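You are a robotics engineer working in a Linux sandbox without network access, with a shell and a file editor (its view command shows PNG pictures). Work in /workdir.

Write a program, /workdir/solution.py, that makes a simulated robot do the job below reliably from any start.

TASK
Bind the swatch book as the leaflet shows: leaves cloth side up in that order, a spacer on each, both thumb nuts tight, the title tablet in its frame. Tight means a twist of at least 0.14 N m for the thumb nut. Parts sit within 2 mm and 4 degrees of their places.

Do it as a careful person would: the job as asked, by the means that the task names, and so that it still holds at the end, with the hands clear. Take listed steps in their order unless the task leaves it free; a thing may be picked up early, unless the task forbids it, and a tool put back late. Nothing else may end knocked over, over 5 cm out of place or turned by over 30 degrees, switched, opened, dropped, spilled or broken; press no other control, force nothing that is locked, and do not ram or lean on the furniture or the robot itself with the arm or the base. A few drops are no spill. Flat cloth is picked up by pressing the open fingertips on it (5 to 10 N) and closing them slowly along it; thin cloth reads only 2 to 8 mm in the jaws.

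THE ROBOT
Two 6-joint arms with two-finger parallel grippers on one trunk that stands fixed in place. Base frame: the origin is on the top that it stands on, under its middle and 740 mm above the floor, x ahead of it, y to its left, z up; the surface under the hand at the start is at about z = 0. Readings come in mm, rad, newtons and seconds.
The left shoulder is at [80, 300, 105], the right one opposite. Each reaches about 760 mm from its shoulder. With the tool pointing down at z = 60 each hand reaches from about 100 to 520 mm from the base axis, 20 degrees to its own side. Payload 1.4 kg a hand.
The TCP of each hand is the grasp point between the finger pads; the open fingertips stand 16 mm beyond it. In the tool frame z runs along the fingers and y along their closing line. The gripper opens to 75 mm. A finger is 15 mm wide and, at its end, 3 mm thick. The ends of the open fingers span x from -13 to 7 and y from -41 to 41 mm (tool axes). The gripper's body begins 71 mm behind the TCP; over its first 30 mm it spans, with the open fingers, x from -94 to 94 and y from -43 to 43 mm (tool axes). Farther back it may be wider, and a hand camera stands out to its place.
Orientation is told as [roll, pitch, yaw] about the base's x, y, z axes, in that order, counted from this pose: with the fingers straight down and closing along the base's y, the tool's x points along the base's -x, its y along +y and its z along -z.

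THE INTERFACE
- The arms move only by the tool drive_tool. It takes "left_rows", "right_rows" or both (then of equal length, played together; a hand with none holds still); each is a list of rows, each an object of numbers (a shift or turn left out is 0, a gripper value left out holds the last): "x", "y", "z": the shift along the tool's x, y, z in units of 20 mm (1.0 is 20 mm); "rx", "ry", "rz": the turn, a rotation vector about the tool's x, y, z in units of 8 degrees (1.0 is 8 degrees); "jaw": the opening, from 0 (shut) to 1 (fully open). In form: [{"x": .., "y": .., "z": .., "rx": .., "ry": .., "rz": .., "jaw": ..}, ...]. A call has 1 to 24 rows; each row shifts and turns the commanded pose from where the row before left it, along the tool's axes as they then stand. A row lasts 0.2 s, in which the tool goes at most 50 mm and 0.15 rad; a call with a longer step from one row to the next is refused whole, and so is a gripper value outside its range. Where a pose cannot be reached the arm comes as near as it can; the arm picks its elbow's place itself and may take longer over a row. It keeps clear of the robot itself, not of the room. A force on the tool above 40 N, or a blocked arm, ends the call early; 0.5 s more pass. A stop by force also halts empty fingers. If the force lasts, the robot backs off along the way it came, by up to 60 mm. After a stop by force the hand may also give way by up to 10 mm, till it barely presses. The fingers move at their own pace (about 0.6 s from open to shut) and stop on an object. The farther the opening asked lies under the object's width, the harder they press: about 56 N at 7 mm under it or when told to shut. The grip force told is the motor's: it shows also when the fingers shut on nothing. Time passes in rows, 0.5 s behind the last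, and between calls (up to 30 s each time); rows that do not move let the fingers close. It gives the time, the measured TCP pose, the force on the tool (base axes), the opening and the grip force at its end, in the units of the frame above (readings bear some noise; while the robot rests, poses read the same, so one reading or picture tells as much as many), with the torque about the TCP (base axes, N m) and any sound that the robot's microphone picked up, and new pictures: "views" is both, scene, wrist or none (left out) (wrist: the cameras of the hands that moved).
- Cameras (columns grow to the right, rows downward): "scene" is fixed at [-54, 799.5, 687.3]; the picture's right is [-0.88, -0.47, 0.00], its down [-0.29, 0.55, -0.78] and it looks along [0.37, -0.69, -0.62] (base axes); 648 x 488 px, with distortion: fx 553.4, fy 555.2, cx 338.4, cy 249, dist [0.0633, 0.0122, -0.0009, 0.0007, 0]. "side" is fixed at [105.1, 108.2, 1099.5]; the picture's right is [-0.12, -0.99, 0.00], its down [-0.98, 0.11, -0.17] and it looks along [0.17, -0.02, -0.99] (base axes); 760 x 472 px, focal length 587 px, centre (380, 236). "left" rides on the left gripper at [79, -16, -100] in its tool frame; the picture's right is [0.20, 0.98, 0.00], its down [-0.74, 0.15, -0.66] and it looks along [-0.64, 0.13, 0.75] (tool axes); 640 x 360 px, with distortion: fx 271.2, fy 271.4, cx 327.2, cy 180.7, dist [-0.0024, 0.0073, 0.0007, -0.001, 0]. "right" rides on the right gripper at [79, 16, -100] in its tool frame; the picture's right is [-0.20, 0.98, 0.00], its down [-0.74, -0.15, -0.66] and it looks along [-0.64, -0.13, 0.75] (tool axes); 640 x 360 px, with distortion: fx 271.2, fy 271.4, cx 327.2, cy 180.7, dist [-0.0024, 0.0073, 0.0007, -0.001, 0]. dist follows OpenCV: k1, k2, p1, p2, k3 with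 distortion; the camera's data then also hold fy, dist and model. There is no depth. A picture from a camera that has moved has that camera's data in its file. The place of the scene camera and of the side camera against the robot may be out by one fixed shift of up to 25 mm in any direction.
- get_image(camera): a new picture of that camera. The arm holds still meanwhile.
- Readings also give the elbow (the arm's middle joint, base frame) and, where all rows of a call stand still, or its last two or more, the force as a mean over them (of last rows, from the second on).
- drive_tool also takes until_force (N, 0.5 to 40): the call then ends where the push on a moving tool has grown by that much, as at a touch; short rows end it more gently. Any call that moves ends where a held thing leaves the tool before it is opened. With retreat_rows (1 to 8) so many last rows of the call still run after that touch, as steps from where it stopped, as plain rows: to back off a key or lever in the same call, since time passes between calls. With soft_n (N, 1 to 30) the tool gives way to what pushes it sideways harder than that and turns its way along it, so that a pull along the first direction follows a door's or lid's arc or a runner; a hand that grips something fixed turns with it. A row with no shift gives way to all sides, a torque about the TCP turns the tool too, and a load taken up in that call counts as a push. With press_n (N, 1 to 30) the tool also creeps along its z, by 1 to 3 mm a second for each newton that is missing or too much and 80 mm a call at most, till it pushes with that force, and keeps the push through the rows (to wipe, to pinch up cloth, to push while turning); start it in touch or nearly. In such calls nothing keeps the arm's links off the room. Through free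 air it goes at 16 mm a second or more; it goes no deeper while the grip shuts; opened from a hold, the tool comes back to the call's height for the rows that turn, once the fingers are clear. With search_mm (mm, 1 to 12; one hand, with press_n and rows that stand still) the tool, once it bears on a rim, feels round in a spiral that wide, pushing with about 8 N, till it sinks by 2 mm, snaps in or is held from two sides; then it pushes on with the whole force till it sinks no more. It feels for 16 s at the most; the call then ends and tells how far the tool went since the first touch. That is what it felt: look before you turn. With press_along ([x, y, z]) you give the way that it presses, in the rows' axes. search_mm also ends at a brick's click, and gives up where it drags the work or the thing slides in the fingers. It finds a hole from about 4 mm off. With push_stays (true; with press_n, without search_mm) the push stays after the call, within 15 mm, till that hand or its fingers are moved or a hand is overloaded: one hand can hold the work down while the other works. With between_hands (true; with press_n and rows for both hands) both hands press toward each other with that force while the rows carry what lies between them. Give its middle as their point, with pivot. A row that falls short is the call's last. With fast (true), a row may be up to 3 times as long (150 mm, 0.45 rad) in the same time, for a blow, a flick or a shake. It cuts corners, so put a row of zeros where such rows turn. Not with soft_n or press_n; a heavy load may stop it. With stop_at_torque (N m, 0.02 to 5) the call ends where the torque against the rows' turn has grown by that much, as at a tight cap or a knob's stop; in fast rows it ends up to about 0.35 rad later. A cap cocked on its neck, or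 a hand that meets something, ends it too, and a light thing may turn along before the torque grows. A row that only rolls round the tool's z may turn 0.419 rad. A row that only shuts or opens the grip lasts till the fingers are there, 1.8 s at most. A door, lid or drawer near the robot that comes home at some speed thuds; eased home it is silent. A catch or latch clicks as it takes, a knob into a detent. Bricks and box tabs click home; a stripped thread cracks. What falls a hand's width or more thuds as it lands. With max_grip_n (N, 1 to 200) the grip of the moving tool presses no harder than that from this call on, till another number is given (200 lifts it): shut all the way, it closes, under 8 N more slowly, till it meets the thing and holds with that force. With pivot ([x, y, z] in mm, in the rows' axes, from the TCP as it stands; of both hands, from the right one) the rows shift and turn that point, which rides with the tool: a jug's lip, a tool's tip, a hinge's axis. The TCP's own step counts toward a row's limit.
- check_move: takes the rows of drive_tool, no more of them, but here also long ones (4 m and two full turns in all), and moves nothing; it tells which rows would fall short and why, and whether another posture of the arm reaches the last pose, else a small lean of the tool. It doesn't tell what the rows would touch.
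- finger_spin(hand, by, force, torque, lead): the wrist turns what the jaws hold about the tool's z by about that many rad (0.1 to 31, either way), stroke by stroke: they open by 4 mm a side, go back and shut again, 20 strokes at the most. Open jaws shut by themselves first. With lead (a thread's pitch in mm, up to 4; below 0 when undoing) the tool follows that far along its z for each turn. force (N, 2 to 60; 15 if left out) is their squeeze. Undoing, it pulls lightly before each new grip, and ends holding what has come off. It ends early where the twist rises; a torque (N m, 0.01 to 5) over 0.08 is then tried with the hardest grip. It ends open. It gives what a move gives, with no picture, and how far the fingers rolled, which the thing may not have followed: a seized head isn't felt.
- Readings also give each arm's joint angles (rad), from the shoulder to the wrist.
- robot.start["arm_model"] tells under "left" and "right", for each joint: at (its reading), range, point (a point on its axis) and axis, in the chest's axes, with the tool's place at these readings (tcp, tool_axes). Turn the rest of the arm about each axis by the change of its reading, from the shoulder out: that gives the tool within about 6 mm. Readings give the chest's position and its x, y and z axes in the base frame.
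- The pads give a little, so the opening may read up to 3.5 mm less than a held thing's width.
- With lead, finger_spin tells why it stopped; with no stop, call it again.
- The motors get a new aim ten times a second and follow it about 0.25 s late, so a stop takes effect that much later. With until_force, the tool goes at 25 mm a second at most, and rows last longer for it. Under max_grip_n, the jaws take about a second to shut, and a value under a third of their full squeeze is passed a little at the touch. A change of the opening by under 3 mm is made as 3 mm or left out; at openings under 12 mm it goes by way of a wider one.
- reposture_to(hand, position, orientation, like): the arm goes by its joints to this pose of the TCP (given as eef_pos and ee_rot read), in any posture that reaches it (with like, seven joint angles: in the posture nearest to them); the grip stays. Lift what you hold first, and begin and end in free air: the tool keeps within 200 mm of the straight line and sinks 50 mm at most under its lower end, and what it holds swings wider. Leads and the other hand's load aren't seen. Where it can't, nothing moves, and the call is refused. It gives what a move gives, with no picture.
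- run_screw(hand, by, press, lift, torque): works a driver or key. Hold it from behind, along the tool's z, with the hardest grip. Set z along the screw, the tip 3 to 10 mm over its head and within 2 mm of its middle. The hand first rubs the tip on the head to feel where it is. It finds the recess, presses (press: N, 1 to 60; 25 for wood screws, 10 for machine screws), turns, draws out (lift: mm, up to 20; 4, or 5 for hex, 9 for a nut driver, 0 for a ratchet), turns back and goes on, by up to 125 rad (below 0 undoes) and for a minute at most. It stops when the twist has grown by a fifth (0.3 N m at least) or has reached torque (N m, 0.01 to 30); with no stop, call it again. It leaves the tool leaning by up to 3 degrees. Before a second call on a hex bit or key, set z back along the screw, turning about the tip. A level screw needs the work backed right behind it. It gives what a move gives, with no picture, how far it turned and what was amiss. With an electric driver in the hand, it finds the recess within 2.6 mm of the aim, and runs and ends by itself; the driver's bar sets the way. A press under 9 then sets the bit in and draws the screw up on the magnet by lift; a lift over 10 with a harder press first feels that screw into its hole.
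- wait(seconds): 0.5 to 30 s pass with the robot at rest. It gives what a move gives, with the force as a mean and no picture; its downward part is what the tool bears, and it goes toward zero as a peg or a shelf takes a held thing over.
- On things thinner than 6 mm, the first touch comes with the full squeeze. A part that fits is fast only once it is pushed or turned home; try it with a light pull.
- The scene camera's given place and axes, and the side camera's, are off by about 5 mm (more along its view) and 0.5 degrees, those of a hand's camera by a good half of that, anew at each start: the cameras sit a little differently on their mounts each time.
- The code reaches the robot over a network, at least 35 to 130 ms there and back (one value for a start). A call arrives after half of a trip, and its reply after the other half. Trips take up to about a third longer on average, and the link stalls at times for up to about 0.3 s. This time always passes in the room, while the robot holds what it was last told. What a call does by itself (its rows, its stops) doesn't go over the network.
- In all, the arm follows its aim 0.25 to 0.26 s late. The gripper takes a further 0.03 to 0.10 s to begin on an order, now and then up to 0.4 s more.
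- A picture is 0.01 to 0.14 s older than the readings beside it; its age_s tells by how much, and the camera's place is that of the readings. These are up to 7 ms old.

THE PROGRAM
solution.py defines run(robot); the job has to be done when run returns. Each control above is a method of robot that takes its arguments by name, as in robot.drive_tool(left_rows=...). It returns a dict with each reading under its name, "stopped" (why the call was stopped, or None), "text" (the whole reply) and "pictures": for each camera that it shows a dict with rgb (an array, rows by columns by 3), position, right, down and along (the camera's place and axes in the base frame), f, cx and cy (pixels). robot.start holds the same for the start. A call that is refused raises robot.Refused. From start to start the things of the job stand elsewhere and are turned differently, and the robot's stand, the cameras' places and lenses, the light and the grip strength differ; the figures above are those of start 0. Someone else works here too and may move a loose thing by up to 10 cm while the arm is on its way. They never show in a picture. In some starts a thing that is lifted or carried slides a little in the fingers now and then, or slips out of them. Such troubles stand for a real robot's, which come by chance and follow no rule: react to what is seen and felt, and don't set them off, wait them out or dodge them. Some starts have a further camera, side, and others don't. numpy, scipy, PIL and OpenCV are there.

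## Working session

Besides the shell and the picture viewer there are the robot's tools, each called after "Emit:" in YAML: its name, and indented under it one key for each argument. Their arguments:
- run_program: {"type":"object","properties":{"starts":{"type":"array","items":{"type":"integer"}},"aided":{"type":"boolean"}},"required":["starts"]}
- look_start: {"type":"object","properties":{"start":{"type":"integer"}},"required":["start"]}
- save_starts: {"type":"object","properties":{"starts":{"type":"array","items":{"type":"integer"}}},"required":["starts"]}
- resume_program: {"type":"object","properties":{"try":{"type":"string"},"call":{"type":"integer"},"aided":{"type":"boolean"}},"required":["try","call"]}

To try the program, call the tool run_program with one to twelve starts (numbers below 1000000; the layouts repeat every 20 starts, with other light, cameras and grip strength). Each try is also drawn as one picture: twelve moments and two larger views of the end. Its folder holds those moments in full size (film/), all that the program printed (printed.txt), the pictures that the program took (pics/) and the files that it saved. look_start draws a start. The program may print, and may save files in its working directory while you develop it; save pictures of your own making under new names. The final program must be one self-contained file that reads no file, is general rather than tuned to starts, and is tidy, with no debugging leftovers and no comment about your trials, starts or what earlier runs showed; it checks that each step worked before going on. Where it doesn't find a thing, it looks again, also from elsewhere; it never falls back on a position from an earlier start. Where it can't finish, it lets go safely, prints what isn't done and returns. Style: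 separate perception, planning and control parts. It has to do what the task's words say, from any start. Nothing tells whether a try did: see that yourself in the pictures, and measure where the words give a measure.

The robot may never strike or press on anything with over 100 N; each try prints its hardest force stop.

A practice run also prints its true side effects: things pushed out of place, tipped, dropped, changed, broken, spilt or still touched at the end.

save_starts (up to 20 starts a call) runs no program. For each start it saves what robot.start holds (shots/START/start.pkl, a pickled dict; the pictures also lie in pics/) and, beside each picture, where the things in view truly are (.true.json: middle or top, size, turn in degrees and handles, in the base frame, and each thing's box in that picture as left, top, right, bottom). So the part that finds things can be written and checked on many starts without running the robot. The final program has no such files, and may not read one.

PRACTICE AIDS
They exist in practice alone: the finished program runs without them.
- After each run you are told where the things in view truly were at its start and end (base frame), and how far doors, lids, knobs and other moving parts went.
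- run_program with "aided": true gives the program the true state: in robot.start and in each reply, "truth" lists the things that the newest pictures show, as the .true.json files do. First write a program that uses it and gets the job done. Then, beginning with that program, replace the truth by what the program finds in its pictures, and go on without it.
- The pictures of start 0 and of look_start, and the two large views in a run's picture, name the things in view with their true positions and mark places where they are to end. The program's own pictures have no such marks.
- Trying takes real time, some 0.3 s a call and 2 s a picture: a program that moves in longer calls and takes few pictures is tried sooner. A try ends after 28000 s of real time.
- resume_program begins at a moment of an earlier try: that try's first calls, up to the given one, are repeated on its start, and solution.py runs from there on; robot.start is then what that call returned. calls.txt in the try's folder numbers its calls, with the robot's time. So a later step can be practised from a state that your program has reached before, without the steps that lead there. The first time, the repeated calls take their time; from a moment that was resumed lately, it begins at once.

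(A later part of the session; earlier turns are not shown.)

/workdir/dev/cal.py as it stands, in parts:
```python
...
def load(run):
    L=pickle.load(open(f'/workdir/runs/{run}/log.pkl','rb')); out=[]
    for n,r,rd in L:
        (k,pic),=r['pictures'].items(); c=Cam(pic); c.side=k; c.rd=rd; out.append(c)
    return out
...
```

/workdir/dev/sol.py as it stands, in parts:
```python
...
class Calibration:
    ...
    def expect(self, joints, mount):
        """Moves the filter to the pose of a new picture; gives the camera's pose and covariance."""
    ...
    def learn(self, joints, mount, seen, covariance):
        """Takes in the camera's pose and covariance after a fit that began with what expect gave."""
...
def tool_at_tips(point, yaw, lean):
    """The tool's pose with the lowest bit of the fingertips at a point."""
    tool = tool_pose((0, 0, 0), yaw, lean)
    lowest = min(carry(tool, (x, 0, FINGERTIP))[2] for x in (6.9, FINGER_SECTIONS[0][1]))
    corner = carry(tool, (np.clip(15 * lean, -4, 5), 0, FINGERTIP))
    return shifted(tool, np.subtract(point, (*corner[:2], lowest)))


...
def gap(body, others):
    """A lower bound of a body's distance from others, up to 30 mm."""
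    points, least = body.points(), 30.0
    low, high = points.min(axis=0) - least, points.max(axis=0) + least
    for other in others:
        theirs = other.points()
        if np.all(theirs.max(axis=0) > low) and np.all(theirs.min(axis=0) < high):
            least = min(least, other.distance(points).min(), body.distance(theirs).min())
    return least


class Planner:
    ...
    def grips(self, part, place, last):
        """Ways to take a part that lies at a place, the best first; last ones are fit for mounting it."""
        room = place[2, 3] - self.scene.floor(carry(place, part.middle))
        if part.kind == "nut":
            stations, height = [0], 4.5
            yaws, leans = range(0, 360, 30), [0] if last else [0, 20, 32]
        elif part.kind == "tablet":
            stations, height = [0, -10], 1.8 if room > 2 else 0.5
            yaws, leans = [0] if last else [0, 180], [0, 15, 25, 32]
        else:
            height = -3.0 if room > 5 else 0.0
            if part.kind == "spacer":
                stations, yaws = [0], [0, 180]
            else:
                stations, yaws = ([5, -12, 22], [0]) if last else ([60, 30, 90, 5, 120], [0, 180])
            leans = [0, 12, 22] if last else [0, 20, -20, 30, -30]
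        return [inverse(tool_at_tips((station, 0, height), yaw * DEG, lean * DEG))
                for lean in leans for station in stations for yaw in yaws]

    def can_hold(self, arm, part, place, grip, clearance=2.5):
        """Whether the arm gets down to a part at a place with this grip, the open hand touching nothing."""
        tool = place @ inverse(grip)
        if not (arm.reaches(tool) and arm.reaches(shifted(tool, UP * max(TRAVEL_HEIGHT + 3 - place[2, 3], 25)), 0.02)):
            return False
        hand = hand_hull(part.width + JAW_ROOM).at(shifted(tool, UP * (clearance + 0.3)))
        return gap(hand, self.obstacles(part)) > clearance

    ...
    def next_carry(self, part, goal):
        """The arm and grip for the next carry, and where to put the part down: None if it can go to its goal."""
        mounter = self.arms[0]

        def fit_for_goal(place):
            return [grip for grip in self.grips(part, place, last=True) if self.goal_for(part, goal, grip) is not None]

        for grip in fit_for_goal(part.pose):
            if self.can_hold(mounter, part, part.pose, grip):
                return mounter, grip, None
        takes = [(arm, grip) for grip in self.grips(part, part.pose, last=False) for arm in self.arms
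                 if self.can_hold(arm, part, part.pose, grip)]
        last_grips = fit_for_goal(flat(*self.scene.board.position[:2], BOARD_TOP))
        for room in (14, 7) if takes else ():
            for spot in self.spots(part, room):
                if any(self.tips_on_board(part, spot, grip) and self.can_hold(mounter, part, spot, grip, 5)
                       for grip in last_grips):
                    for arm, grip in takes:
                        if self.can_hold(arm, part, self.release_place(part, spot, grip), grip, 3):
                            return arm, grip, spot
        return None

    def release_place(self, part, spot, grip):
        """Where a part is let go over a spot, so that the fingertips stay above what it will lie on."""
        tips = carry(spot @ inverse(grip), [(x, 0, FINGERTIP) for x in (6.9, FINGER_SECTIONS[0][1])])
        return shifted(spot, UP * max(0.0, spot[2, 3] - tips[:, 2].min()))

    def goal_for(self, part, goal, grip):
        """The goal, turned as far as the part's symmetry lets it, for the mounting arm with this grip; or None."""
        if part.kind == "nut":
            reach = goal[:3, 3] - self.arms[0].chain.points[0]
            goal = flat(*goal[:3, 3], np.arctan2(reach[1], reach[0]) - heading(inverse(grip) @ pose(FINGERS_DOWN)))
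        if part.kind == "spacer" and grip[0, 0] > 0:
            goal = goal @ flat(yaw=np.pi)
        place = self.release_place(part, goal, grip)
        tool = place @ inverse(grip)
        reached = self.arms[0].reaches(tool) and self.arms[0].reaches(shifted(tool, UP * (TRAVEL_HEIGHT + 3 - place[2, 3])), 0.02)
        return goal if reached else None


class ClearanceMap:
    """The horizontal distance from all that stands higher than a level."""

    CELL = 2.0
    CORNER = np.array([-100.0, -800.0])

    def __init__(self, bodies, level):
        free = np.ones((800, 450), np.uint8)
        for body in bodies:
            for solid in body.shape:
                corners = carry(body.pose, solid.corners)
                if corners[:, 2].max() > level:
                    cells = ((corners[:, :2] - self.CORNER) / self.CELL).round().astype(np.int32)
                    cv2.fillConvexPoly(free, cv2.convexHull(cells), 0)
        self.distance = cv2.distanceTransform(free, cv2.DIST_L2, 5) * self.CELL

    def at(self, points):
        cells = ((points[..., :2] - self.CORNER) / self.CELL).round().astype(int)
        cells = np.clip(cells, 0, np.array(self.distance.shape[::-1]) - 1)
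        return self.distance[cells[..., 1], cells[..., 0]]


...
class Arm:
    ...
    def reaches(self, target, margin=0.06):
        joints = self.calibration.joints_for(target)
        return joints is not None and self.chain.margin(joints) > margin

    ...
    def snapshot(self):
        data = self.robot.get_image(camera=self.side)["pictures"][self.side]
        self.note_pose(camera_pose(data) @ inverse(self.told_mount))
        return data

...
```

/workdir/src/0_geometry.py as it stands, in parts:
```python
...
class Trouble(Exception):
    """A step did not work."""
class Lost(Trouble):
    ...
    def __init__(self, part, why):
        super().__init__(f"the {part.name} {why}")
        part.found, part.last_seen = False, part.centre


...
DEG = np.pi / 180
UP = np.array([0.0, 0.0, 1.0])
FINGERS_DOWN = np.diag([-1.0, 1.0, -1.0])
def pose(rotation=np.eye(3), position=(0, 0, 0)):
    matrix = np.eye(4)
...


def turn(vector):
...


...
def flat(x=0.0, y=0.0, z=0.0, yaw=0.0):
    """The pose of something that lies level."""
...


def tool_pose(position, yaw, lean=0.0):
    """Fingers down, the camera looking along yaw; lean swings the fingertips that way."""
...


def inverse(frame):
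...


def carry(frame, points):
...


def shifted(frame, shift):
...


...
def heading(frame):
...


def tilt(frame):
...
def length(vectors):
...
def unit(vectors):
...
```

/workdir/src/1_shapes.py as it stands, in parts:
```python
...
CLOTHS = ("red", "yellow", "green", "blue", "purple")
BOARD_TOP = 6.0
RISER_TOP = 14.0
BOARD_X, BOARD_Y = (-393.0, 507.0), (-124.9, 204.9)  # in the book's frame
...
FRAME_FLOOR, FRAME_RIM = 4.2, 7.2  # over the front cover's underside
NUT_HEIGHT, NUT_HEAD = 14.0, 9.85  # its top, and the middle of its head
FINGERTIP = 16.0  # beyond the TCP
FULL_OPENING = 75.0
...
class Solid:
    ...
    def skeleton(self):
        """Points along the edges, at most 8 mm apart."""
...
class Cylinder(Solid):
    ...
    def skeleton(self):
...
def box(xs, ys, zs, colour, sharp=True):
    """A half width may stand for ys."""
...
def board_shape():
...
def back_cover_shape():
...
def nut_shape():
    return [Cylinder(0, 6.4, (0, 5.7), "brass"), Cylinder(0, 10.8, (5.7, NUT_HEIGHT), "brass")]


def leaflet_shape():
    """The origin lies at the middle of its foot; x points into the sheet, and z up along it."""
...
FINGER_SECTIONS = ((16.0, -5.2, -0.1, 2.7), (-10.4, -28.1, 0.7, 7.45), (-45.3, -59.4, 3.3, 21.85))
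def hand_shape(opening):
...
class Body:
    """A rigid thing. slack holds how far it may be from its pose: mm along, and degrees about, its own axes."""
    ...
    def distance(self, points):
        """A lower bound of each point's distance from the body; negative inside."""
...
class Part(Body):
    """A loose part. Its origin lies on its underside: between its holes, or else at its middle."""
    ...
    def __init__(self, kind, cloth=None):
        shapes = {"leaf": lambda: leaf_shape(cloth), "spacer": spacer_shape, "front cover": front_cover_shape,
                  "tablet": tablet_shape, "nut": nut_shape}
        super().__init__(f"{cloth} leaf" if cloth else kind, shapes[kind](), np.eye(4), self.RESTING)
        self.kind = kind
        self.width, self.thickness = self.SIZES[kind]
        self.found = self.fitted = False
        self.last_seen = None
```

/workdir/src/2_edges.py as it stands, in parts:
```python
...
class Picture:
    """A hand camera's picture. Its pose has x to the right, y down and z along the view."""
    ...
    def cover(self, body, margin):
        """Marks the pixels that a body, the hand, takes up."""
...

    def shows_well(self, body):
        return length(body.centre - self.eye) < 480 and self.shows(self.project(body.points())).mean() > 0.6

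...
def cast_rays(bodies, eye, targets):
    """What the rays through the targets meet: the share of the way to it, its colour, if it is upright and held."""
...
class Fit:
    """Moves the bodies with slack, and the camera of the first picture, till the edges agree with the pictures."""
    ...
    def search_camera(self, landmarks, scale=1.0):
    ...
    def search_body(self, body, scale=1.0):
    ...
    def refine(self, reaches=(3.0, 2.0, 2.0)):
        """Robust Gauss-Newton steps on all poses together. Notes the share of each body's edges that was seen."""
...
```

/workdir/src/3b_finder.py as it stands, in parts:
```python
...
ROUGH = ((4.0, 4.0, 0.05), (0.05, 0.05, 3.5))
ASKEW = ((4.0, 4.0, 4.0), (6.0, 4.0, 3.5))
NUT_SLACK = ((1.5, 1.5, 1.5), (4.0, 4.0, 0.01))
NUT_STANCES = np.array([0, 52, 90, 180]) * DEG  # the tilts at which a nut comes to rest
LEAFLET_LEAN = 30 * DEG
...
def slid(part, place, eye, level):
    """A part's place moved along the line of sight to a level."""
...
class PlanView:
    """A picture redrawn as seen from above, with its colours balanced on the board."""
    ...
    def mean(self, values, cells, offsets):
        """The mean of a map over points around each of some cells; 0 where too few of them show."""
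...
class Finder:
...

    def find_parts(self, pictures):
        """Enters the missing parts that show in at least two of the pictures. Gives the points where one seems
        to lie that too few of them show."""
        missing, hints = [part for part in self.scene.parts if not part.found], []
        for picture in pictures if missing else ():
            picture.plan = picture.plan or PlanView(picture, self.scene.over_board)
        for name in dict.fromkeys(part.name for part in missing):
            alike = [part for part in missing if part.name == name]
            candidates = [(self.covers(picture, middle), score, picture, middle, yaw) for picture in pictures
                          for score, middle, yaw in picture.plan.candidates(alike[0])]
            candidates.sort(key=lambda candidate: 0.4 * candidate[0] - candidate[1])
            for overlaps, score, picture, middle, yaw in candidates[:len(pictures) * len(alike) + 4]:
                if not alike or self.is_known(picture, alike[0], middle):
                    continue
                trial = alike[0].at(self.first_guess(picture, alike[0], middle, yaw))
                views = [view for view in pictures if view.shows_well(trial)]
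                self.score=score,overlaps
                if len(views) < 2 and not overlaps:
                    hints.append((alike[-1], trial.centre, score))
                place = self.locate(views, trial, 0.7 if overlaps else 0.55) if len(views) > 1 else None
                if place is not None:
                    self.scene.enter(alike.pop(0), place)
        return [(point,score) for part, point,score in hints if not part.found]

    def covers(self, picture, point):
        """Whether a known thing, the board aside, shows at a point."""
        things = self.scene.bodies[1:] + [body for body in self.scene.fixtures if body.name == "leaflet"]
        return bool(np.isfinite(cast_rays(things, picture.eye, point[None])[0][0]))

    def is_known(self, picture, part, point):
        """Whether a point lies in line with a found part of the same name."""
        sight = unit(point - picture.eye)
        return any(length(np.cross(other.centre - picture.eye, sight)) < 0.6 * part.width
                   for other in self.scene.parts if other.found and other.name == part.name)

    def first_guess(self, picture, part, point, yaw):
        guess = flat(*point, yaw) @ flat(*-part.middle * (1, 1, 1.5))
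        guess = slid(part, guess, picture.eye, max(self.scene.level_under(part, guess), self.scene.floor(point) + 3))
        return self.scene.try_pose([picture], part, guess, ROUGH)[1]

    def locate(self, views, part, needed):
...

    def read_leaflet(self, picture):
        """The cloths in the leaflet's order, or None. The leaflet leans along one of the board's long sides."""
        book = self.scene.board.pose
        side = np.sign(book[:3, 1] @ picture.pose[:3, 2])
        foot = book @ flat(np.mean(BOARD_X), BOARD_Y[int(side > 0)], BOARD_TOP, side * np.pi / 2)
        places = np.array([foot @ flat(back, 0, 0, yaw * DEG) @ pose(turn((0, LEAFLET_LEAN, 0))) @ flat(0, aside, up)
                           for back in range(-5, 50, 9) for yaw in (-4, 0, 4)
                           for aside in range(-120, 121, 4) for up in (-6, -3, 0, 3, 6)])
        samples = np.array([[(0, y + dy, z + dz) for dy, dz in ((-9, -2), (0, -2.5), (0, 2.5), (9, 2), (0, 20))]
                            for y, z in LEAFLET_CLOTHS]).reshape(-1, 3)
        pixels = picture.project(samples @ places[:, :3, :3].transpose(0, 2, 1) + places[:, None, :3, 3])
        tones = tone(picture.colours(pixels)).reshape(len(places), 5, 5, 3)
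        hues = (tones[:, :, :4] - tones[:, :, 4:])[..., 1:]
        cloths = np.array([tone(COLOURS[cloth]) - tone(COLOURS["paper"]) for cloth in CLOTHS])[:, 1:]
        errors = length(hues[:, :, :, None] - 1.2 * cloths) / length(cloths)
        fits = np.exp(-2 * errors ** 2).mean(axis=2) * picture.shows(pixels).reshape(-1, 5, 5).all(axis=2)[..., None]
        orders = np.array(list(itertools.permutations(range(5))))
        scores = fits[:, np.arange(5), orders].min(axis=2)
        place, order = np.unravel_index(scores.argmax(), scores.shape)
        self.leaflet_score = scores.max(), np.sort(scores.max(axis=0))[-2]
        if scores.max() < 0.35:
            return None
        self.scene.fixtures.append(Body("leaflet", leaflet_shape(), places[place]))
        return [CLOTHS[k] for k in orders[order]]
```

View /workdir/v/a.png

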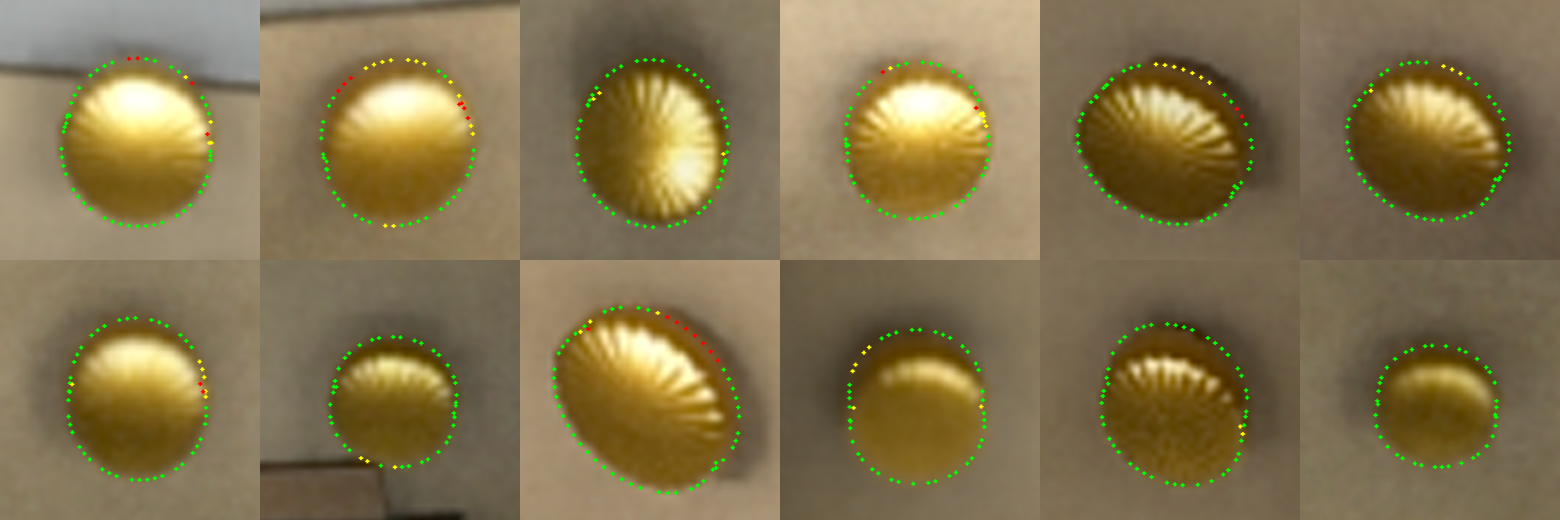

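```bash
cd /workdir && python - <<'E'
p='src/1_shapes.py';s=open(p).read()
s=s.replace('''    return [Cylinder(0, 6.4, (0, 5.7), "brass"), Cylinder(0, 10.8, (5.7, NUT_HEIGHT), "brass")]''',
'''    return [Cylinder(0, radius, heights, "brass") for radius, heights in ((6.4, (0, 5.6)), (11, (5.6, 12.4)), (9, (12.4, 14)))]''')
s=s.replace('''NUT_HEIGHT, NUT_HEAD = 14.0, 9.85  # its top, and the middle of its head
''','''NUT_HEAD = 9.3  # the height of its middle
''')
s=s.replace('''        self.last_seen = None
''','''        self.last_seen = None  # where it was before it went missing

    def lose(self):
        self.found, self.last_seen = False, self.centre
''')
open(p,'w').write(s)
p='src/0_geometry.py';s=open(p).read()
s=s.replace('''        part.found, part.last_seen = False, part.centre
''','''        part.lose()
''')
open(p,'w').write(s)
p='src/2_edges.py';s=open(p).read()
s=s.replace('''    def shows_well(self, body):
        return length(body.centre - self.eye) < 480 and''','''    def shows_well(self, body, distance):
        return length(body.centre - self.eye) < distance and''')
open(p,'w').write(s)
E
cat > src/3a_scene.py <<'E'


# ======================================================================================================
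# Perception: the scene
# ======================================================================================================

SEEN = 0.5  # the share of a body's edges that has to show
CLOSE, FAR = 270.0, 480.0  # distances from the camera

# Slacks
NEAR = ((3.0, 3.0, 0.05), (0.05, 0.05, 2.5))
GRIPPED = ((0.6, 0.4, 0.6), (0.6, 0.5, 0.5))
SLID = ((0.3, 0.3, 3.0), (0.5, 0.5, 0.01))
SLIPPED = ((4.0, 1.0, 3.0), (3.0, 7.0, 2.0))


@functools.lru_cache(maxsize=None)
def hand_model(opening):
    return Body("hand", hand_shape(opening), np.eye(4))


class Scene:
    """What is known of the things on the table. The binding board anchors it."""

    def __init__(self):
        self.board = self.back_cover = self.leaflet = None
        self.parts = [Part("leaf", cloth) for cloth in CLOTHS]
        self.parts += [Part(kind) for kind in ["front cover"] + ["spacer"] * len(CLOTHS) + ["tablet", "nut", "nut"]]
        self.fixtures = [Body("trunk", [Cylinder(0, 60, (0, 300), "finger")], np.eye(4))]

    def anchor(self, book):
        self.board = Body("board", board_shape(), book)
        self.back_cover = Body("back cover", back_cover_shape(), shifted(book, UP * BOARD_TOP),
                               ((0.3, 0.3, 0.05), (0.05, 0.05, 0.15)))
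        for part in self.parts:
            part.pose = book

    @property
    def bodies(self):
        return [self.board, self.back_cover] + [part for part in self.parts if part.found]

    def enter(self, part, place):
        """Notes where a part lies, and the riser under it if it lies on one."""
        if part.kind == "tablet" and place[:3, 0] @ part.pose[:3, 0] < 0:  # both its ends look alike
            place = place @ flat(yaw=np.pi)
        part.pose, part.found, part.last_seen = place, True, None
        if abs(place[2, 3] - RISER_TOP) < 1 and self.level_under(part, place) == BOARD_TOP:
            low, high = part.skeleton.min(axis=0), part.skeleton.max(axis=0)
            riser = box((low[0] + 4, high[0] - 4), min(high[1] - 7, 10), (BOARD_TOP - RISER_TOP, -0.5), "block")
            self.fixtures.append(Body("riser", [riser], place))

    def over_board(self, points, inset=0.0):
        x, y, _ = np.moveaxis(carry(inverse(self.board.pose), points), -1, 0)
        return (np.minimum(x - BOARD_X[0], BOARD_X[1] - x) > inset) & (np.minimum(y - BOARD_Y[0], BOARD_Y[1] - y) > inset)

    def floor(self, point):
        return BOARD_TOP * self.over_board(point)

    def level_under(self, part, place):
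        """The height of the highest other thing under a part's middle."""
        others = [body for body in self.bodies if body is not part and not body.held]
        foot = carry(place, part.middle) * (1, 1, 0)
        way = cast_rays(others, foot + UP * 1000, foot[None])[0][0]
        return round(max(0.0, 1000 * (1 - way)), 1)

    def glance(self, arm):
        """A picture with the camera's place as the arm knows it, and the covariance of that."""
        data = arm.snapshot()
        camera, covariance = arm.calibration.expect(arm.joints, arm.mount)
        picture = Picture(data, camera)
        picture.cover(hand_model(round(arm.opening)).at(camera @ inverse(arm.mount)), 3)
        return picture, covariance

    def look(self, arm):
        """Takes a picture, fixes the camera's place from it, measures what the arm holds and notes what has gone."""
        picture, covariance = self.glance(arm)
        guessed = picture.pose
        if arm.load:
            arm.load.pose = guessed @ inverse(arm.mount) @ arm.grip
            self.measure_load(picture, arm.load)
            arm.grip = arm.mount @ inverse(guessed) @ arm.load.pose
        poses = {body: body.pose for body in self.bodies if not body.held}
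        fit = Fit([picture], covariance, list(poses), self.bodies)
        fit.search_camera(list(poses))
        if np.trace(covariance[3:, 3:]) > DEG ** 2:
            fit.search_camera(list(poses), 0.3)
        fit.refine()
        for body, place in poses.items():
            body.pose = place
        if sum(fit.count[body] * (fit.support[body] - 0.45) for body in poses) > 0:
            arm.calibration.learn(arm.joints, arm.mount, picture.pose, fit.covariance)
            for part in self.parts:
                if part in poses and not part.fitted and fit.count[part] > 25 and fit.support[part] < 0.2 \
                        and picture.shows_well(part, 380):
                    part.lose()
        else:
            picture.pose = guessed
        if arm.load:
            arm.load.pose = picture.pose @ inverse(arm.mount) @ arm.grip
        picture.fit = fit
        return picture

    def try_pose(self, pictures, body, place, slack):
        """Fits one body from a guess; gives the share of its edges that then show, and its pose."""
        trial = body.at(place)
        trial.slack = slack
        fit = Fit(pictures, np.eye(6) * 1e-10, [trial], [other for other in self.bodies if other is not body] + [trial])
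        fit.search_body(trial)
        fit.refine()
        return fit.support[trial] * min(1.0, fit.count[trial] / 25), trial.pose

    def measure_load(self, picture, load):
        if load.kind == "nut":  # its distance from the camera hardly shows, so it is only watched for sliding
            load.support, place = self.try_pose([picture], load, load.pose, SLID)
            load.slide = length(place[:3, 3] - load.position)
            return
        firm, slipped = (self.try_pose([picture], load, load.pose, slack) for slack in (GRIPPED, SLIPPED))
        load.support, place = slipped if slipped[0] > firm[0] + 0.1 else firm
        if load.support > SEEN:
            load.pose = place

    def measure(self, pictures, body, slack=NEAR):
        """Updates a body's pose if it shows near it."""
        body.support, place = self.try_pose(pictures, body, body.pose, slack)
        if body.support > SEEN:
            body.pose = place
        return body.support > SEEN
E
python - <<'E'
p='/workdir/src/3b_finder.py';s=open(p).read()
a=s.index('    def find_parts');b=s.index('    def read_leaflet')
s=s[:a]+'''    def find_parts(self, pictures):
        """Enters the missing parts that show in two or more pictures; nuts, and parts that lie on others, only from
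        close ones. Gives the points where such pictures are lacking, the likeliest first."""
        missing, hints = [part for part in self.scene.parts if not part.found], []
        for picture in pictures if missing else ():
            picture.plan = picture.plan or PlanView(picture, self.scene.over_board)
        for name in dict.fromkeys(part.name for part in missing):
            alike = [part for part in missing if part.name == name]
            candidates = [(score, self.covers(picture, middle), picture, middle, yaw) for picture in pictures
                          for score, middle, yaw in picture.plan.candidates(alike[0])]
            candidates.sort(key=lambda candidate: 0.4 * candidate[1] - candidate[0])
            for score, overlaps, picture, middle, yaw in candidates[:len(pictures) * len(alike) + 4]:
                if not alike or self.is_known(picture, alike[0], middle):
                    continue
                support, place = self.first_fit(picture, alike[0], middle, yaw)
                trial = alike[0].at(place)
                views = [view for view in pictures if view.shows_well(trial, CLOSE if overlaps or name == "nut" else FAR)]
                if support > 0.3 and len(views) < 2:
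                    hints.append((score * support * (0.5 if overlaps else 1), name, trial.centre))
                elif support > 0.3:
                    place = self.locate(views, trial, 0.65 if overlaps else 0.55)
                    if place is not None:
                        self.scene.enter(alike.pop(0), place)
        lacking = {part.name for part in missing if not part.found}
        return [hint for hint in sorted(hints, key=lambda hint: -hint[0]) if hint[1] in lacking]

    def covers(self, picture, point):
        """Whether a known thing, the board aside, shows at a point."""
        things = self.scene.bodies[1:] + [self.scene.leaflet]
        return bool(np.isfinite(cast_rays(things, picture.eye, point[None])[0][0]))

    def is_known(self, picture, part, point):
        """Whether a point lies in line with a found part of the same name."""
        sight = unit(point - picture.eye)
        return any(length(np.cross(other.centre - picture.eye, sight)) < 0.6 * part.width
                   for other in self.scene.parts if other.found and other.name == part.name)

    def first_fit(self, picture, part, point, yaw):
        """Fits a part where the line of sight to a point meets what is known."""
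        way = min(cast_rays(self.scene.bodies, picture.eye, point[None])[0][0], picture.eye[2] / (picture.eye - point)[2])
        level = (picture.eye + way * (point - picture.eye))[2]
        guess = flat(*point, yaw) @ flat(*-part.middle * (1, 1, 1.5))
        guess = slid(part, guess, picture.eye, level + (4 if level < RISER_TOP and part.kind != "nut" else 0))
        return self.scene.try_pose([picture], part, guess, ROUGH)

    def locate(self, views, part, needed):
        """The pose of a part if it shows near its guessed one in most views, or None."""
        sightings = [(view, *self.scene.try_pose([view], part, part.pose, ROUGH)) for view in views]
        sightings = sorted(sightings, key=lambda sighting: -sighting[1])[:max(2, len(views) * 3 // 4)]
        self.note = [round(s[1], 2) for s in sightings], len(views)
        if sightings[-1][1] < 0.3:
            return None
        views, supports, places = zip(*sightings)
        if part.kind == "nut":
            support, place = self.fit_stance(views, part, places)
        else:
            scatter, place = self.fit_level(views, part, places)
            support = np.mean(supports) * (scatter < 2.5)
            if support < 0.8 and all(view.shows_well(part, CLOSE) for view in views):
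                askew = self.scene.try_pose(views, part, place, ASKEW)
                support, place = askew if askew[0] > support + 0.12 else (support, place)
        self.note += (round(support, 2), round(tilt(place) / DEG))
        sunken = min(body.distance(part.at(place).points()).min() for body in self.scene.bodies)
        return place if support > needed and sunken > -2.5 else None

    def fit_level(self, views, part, places):
        """Lays a flat part on the level on which the views agree best; gives their scatter and its pose."""
        levels = {self.scene.level_under(part, part.pose), self.scene.floor(part.centre)}
        trials = []
        for level in levels | ({RISER_TOP} if self.scene.over_board(part.centre) else set()):
            laid = np.array([slid(part, place, view.eye, level) for view, place in zip(views, places)])
            middle = np.median(laid[:, :3, 3], axis=0)
            scatter = np.median(length(laid[:, :3, 3] - middle)) - 0.4 * (level == RISER_TOP)
            trials.append((scatter, flat(*middle, heading(laid.mean(axis=0)))))
        return min(trials, key=lambda trial: trial[0])

    def fit_stance(self, views, nut, places):
        """Fits a nut in each stance in which it may rest; gives the best fit."""
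        level, trials = self.scene.level_under(nut, nut.pose), []
        for angle in NUT_STANCES:
            for yaw in np.arange(0, 360, 30 if 0 < angle < np.pi else 360) * DEG:
                turned = flat(yaw=yaw) @ pose(turn((0, angle, 0)))
                head = carry(turned, UP * NUT_HEAD)
                height = level + head[2] - carry(turned, nut.skeleton)[:, 2].min()
                feet = [slid(nut, place, view.eye, height - NUT_HEAD)[:3, 3] for view, place in zip(views, places)]
                guess = shifted(turned, np.mean(feet, axis=0) + UP * NUT_HEAD - head)
                support, place = self.scene.try_pose(views, nut, guess, TOPPLED if angle else STANDING)
                trials.append((support + 0.04 * (angle == 0), place))
            if trials[0][0] > 0.92:
                break
        self.trials = trials
        return max(trials, key=lambda trial: trial[0])

'''+s[b:]
s=s.replace('NUT_SLACK = ((1.5, 1.5, 1.5), (4.0, 4.0, 0.01))\n','STANDING = ((1.5, 1.5, 0.3), (0.1, 0.1, 0.01))\nTOPPLED = ((1.0, 1.0, 1.0), (5.0, 3.0, 0.01))\n')
s=s.replace('''        self.scene.fixtures.append(Body("leaflet", leaflet_shape(), places[place]))
''','''        self.scene.leaflet = Body("leaflet", leaflet_shape(), places[place])
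        self.scene.fixtures.append(self.scene.leaflet)
''')
open(p,'w').write(s)
E
cat > src/5_planner.py <<'E'


# ======================================================================================================
# Planning: views, grips, and free spots where a part is put down to be gripped anew
# ======================================================================================================

TRAVEL_HEIGHT = 70.0  # fingertips and load pass over the posts at this height
JAW_ROOM = 13.0  # how much wider than a part the jaws open
SIGHT = np.array([-np.sin(0.38), 0, np.cos(0.38)])  # the tool's camera sees this way clear of the fingers
UPRIGHT = 15 * DEG

# Views over the left half of the table, mirrored for the right arm: x, y, z, yaw and lean in degrees
FIRST_VIEWS = ((290, 130, 200, -10, 12), (200, 150, 160, -10, 0), (200, 400, 160, 5, 0), (400, 250, 170, -10, 5))
FURTHER_VIEWS = ((330, 330, 160, -90, 0), (200, 220, 160, -100, 0), (380, 120, 200, -17, 25), (420, 420, 190, 10, 20),
                 (330, 400, 160, 80, 0), (200, 450, 160, 100, 0))


def tool_at_tips(point, yaw, lean):
    """The tool's pose with the lowest bit of the fingertips at a point."""
    tool = tool_pose((0, 0, 0), yaw, lean)
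    lowest = min(carry(tool, (x, 0, FINGERTIP))[2] for x in (6.9, FINGER_SECTIONS[0][1]))
    corner = carry(tool, (np.clip(15 * lean, -4, 5), 0, FINGERTIP))
    return shifted(tool, np.subtract(point, (*corner[:2], lowest)))


@functools.lru_cache(maxsize=None)
def hand_hull(opening):
    return Body("hand", hand_shape(opening) + [box((-94, 100), 43, (-125, -71), "finger")], np.eye(4))


def gap(body, others):
    """A lower bound of a body's distance from others, up to 30 mm."""
    points, least = body.points(), 30.0
    low, high = points.min(axis=0) - least, points.max(axis=0) + least
    for other in others:
        theirs = other.points()
        if np.all(theirs.max(axis=0) > low) and np.all(theirs.min(axis=0) < high):
            least = min(least, other.distance(points).min(), body.distance(theirs).min())
    return least


class ClearanceMap:
    """The horizontal distance from all that stands higher than a level."""

    CELL = 2.0
    CORNER = np.array([-100.0, -800.0])

    def __init__(self, bodies, level):
        free = np.ones((800, 450), np.uint8)
        for body in bodies:
            for solid in body.shape:
                corners = carry(body.pose, solid.corners)
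                if corners[:, 2].max() > level:
                    cells = ((corners[:, :2] - self.CORNER) / self.CELL).round().astype(np.int32)
                    cv2.fillConvexPoly(free, cv2.convexHull(cells), 0)
        self.distance = cv2.distanceTransform(free, cv2.DIST_L2, 5) * self.CELL

    def at(self, points):
        cells = ((points[..., :2] - self.CORNER) / self.CELL).round().astype(int)
        cells = np.clip(cells, 0, np.array(self.distance.shape[::-1]) - 1)
        return self.distance[cells[..., 1], cells[..., 0]]


class Planner:
    """The first arm mounts the parts; the other brings what it can't reach. A grip is a part's pose in the tool's frame."""

    def __init__(self, scene, arms):
        self.scene, self.arms = scene, arms

    def can_view(self, arm, tool):
        return arm.reaches(tool) and gap(hand_hull(FULL_OPENING).at(tool), self.scene.fixtures) > 20

    def table_views(self, arm, views):
        side = np.sign(arm.foot[1])
        tools = [tool_pose((x, side * y, z), side * yaw * DEG, lean * DEG) for x, y, z, yaw, lean in views]
        return [tool for tool in tools if self.can_view(arm, tool)]

    def views_of(self, point, height, arms=None):
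        """Up to three views of a point from different sides, each as an arm and its pose."""
        views = []
        for arm in arms or sorted(self.arms, key=lambda other: length(point - other.foot)):
            for aside in (0, 55, -55, 90, -90, 28, -28):
                for lean in (0, 15, 30):
                    tool = tool_pose(UP * height, arm.bearing(point) + aside * DEG, lean * DEG)
                    eye, sight = (tool @ arm.mount)[:3, 3], tool[:3, :3] @ SIGHT
                    tool = shifted(tool, point - eye - sight * (point[2] - eye[2]) / sight[2])
                    if len(views) < 3 and self.can_view(arm, tool):
                        views.append((arm, tool))
                        break
        return sorted(views, key=lambda view: (view[0].side, -view[1][1, 3]))

    def leaflet_views(self):
        """Views of the place behind the board's middle."""
        middle = carry(self.scene.board.pose, (np.mean(BOARD_X), np.mean(BOARD_Y), 0))
        views = []
        for ahead, aside, lean in ((60, 30, 56), (30, 120, 58), (0, 60, 52)):
            for arm in self.arms:
                side = np.sign(arm.foot[1])
                tool = tool_pose(middle + (ahead, side * aside, 230), -side * aside / 350, lean * DEG)
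                views += [(arm, tool)] * self.can_view(arm, tool)
        return views

    def obstacles(self, part):
        return [body for body in self.scene.bodies + self.scene.fixtures if body is not part]

    def grips(self, part, place, last):
        """Ways to take a part that lies at a place, the best first; last ones are fit for mounting it."""
        if part.kind == "nut":
            stations, heights = [0], [4.5]
            yaws, leans = range(0, 360, 30), [0] if last else [0, 20, 32]
        elif part.kind == "tablet":
            stations, heights = [0, -10], [2.6 if last else 0.7]
            yaws, leans = [0] if last else [0, 180], [0, 15, 25, 32]
        else:
            heights = [-3.0, 0.0] if place[2, 3] > self.scene.floor(carry(place, part.middle)) + 5 else [0.0]
            if part.kind == "spacer":
                stations, yaws = [0], [0, 180]
            else:
                stations, yaws = ([5, -12, 22], [0]) if last else ([60, 30, 90, 5, 120], [0, 180])
            leans = [0, 12, 22] if last else [0, 20, -20, 30, -30]
        return [inverse(tool_at_tips((station, 0, height), yaw * DEG, lean * DEG))
                for height in heights for lean in leans for station in stations for yaw in yaws]

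    def can_hold(self, arm, part, place, grip, clearance=2.5):
        """Whether the arm gets down to a part at a place with this grip, the open hand touching nothing."""
        tool = place @ inverse(grip)
        if not (arm.reaches(tool) and arm.reaches(shifted(tool, UP * max(TRAVEL_HEIGHT + 3 - place[2, 3], 25)), 0.02)):
            return False
        hand = hand_hull(part.width + JAW_ROOM).at(shifted(tool, UP * (clearance + 0.3)))
        return gap(hand, self.obstacles(part)) > clearance

    def spots(self, part, room, stance=np.eye(4)):
        """Places on the board with room around the part, those between the arms first."""
        book, feet = self.scene.board.pose, np.array([arm.foot for arm in self.arms])
        step = 18.0 if part.kind == "nut" else 6.0
        grid = carry(book, list(itertools.product(np.arange(BOARD_X[0] + 20, BOARD_X[1] - 20, max(step, 12.0)),
                                                  np.arange(BOARD_Y[0] + 20, BOARD_Y[1] - 20, step), [BOARD_TOP])))
        reach = length(grid[:, None] - feet)
        grid = grid[np.argsort(reach.max(axis=1))][:np.sum(reach[:, 0] < 520)]
        free = ClearanceMap(self.obstacles(part), BOARD_TOP + 1)
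        points = carry(stance, part.skeleton)
        stance = shifted(stance, -np.r_[carry(stance, part.middle)[:2], points[:, 2].min()])
        turns = [flat(yaw=heading(book) + yaw * DEG) @ stance
                 for yaw in sorted(range(-180, 180, 30 if part.kind == "nut" else 10), key=abs)]
        for position in grid[free.at(grid) > part.width / 2 + room]:
            for turned in turns:
                place = shifted(turned, position)
                if free.at(carry(place, part.skeleton)).min() > room:
                    yield place

    def release_place(self, part, spot, grip):
        """Where a part is let go over a spot, so that the fingertips stay above what it will lie on."""
        tips = carry(spot @ inverse(grip), [(x, 0, FINGERTIP) for x in (6.9, FINGER_SECTIONS[0][1])])
        return shifted(spot, UP * max(0.0, carry(spot, part.skeleton)[:, 2].min() - tips[:, 2].min()))

    def can_leave(self, arm, part, spot, grip):
        return self.can_hold(arm, part, self.release_place(part, spot, grip), grip, 3)

    def tips_on_board(self, part, place, grip):
        tips = [(0, side * (part.width + JAW_ROOM) / 2, FINGERTIP) for side in (1, -1)]
        return self.scene.over_board(carry(place @ inverse(grip), tips), inset=3).all()

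    def next_carry(self, part, goal):
        """The arm and grip for the next carry, and where to put the part down: None if it can go to its goal."""
        if part.kind == "nut" and tilt(part.pose) > UPRIGHT:
            return self.next_turn(part)
        mounter = self.arms[0]

        def fit_for_goal(place):
            return [grip for grip in self.grips(part, place, last=True) if self.goal_for(part, goal, grip) is not None]

        for grip in fit_for_goal(part.pose):
            if self.can_hold(mounter, part, part.pose, grip):
                return mounter, grip, None
        takes = [(arm, grip) for grip in self.grips(part, part.pose, last=False) for arm in self.arms
                 if self.can_hold(arm, part, part.pose, grip)]
        last_grips = fit_for_goal(flat(*self.scene.board.position[:2], BOARD_TOP))
        for room in (14, 7) if takes else ():
            for spot in self.spots(part, room):
                if any(self.tips_on_board(part, spot, grip) and self.can_hold(mounter, part, spot, grip, 5)
                       for grip in last_grips):
                    for arm, grip in takes:
                        if self.can_leave(arm, part, spot, grip):
                            return arm, grip, spot
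        for arm, grip in takes:  # at least nearer, to be turned or handed over from there
            for spot in itertools.islice(self.spots(part, 10), 300):
                if length(spot[:3, 3] - part.position) > 30 and self.can_leave(arm, part, spot, grip):
                    return arm, grip, spot
        raise Trouble(f"no grip on the {part.name} is within reach")

    def next_turn(self, nut):
        """A carry that leaves a toppled nut as upright as can be: the hand takes it leaning one way and lets it go
        leaning the other."""
        head, axis = carry(nut.pose, UP * NUT_HEAD), nut.pose[:3, 2]
        tips = head - UP * min(4.8, head[2] - nut.points()[:, 2].min() - 1)
        yaws = np.arange(0, 360, 30) * DEG if axis[2] < -0.9 else np.arctan2(axis[1], axis[0]) + np.array([0, np.pi])
        leans, options = np.array([0, 15, -15, 26, -26, 33, -33, 38, -38]) * DEG, []
        for yaw, lean in itertools.product(yaws, leans):
            grip = inverse(tool_at_tips(tips, yaw, lean)) @ nut.pose
            for arm in self.arms:
                if self.can_hold(arm, nut, nut.pose, grip):
                    stances = [(tool_pose((0, 0, 0), 0, last) @ grip, last) for last in leans]
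                    options += [(max(tilt(stance), UPRIGHT) + 0.1 * (abs(lean) + abs(last)), arm, grip, stance)
                                for stance, last in stances]
        for _, arm, grip, stance in sorted(options, key=lambda option: option[0])[:40]:
            for spot in itertools.islice(self.spots(nut, 25, stance), 480):
                if self.scene.over_board(spot[:3, 3], inset=35) and self.can_leave(arm, nut, spot, grip):
                    return arm, grip, spot
        raise Trouble("no grip on the toppled nut is within reach")

    def goal_for(self, part, goal, grip):
        """The goal, turned as far as the part's symmetry lets it, for the mounting arm with this grip; or None."""
        arm = self.arms[0]
        if part.kind == "nut":
            yaw = arm.bearing(goal[:3, 3]) + 1.5  # this leaves the wrist room for a long first stroke
            goal = flat(*goal[:3, 3], yaw - heading(inverse(grip) @ pose(FINGERS_DOWN)))
        if part.kind == "spacer" and grip[0, 0] > 0:
            goal = goal @ flat(yaw=np.pi)
        place = self.release_place(part, goal, grip)
        tool = place @ inverse(grip)
        return goal if arm.reaches(tool) and arm.reaches(shifted(tool, UP * (TRAVEL_HEIGHT + 3 - place[2, 3])), 0.02) else None
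E
```

```text
(no output)
```

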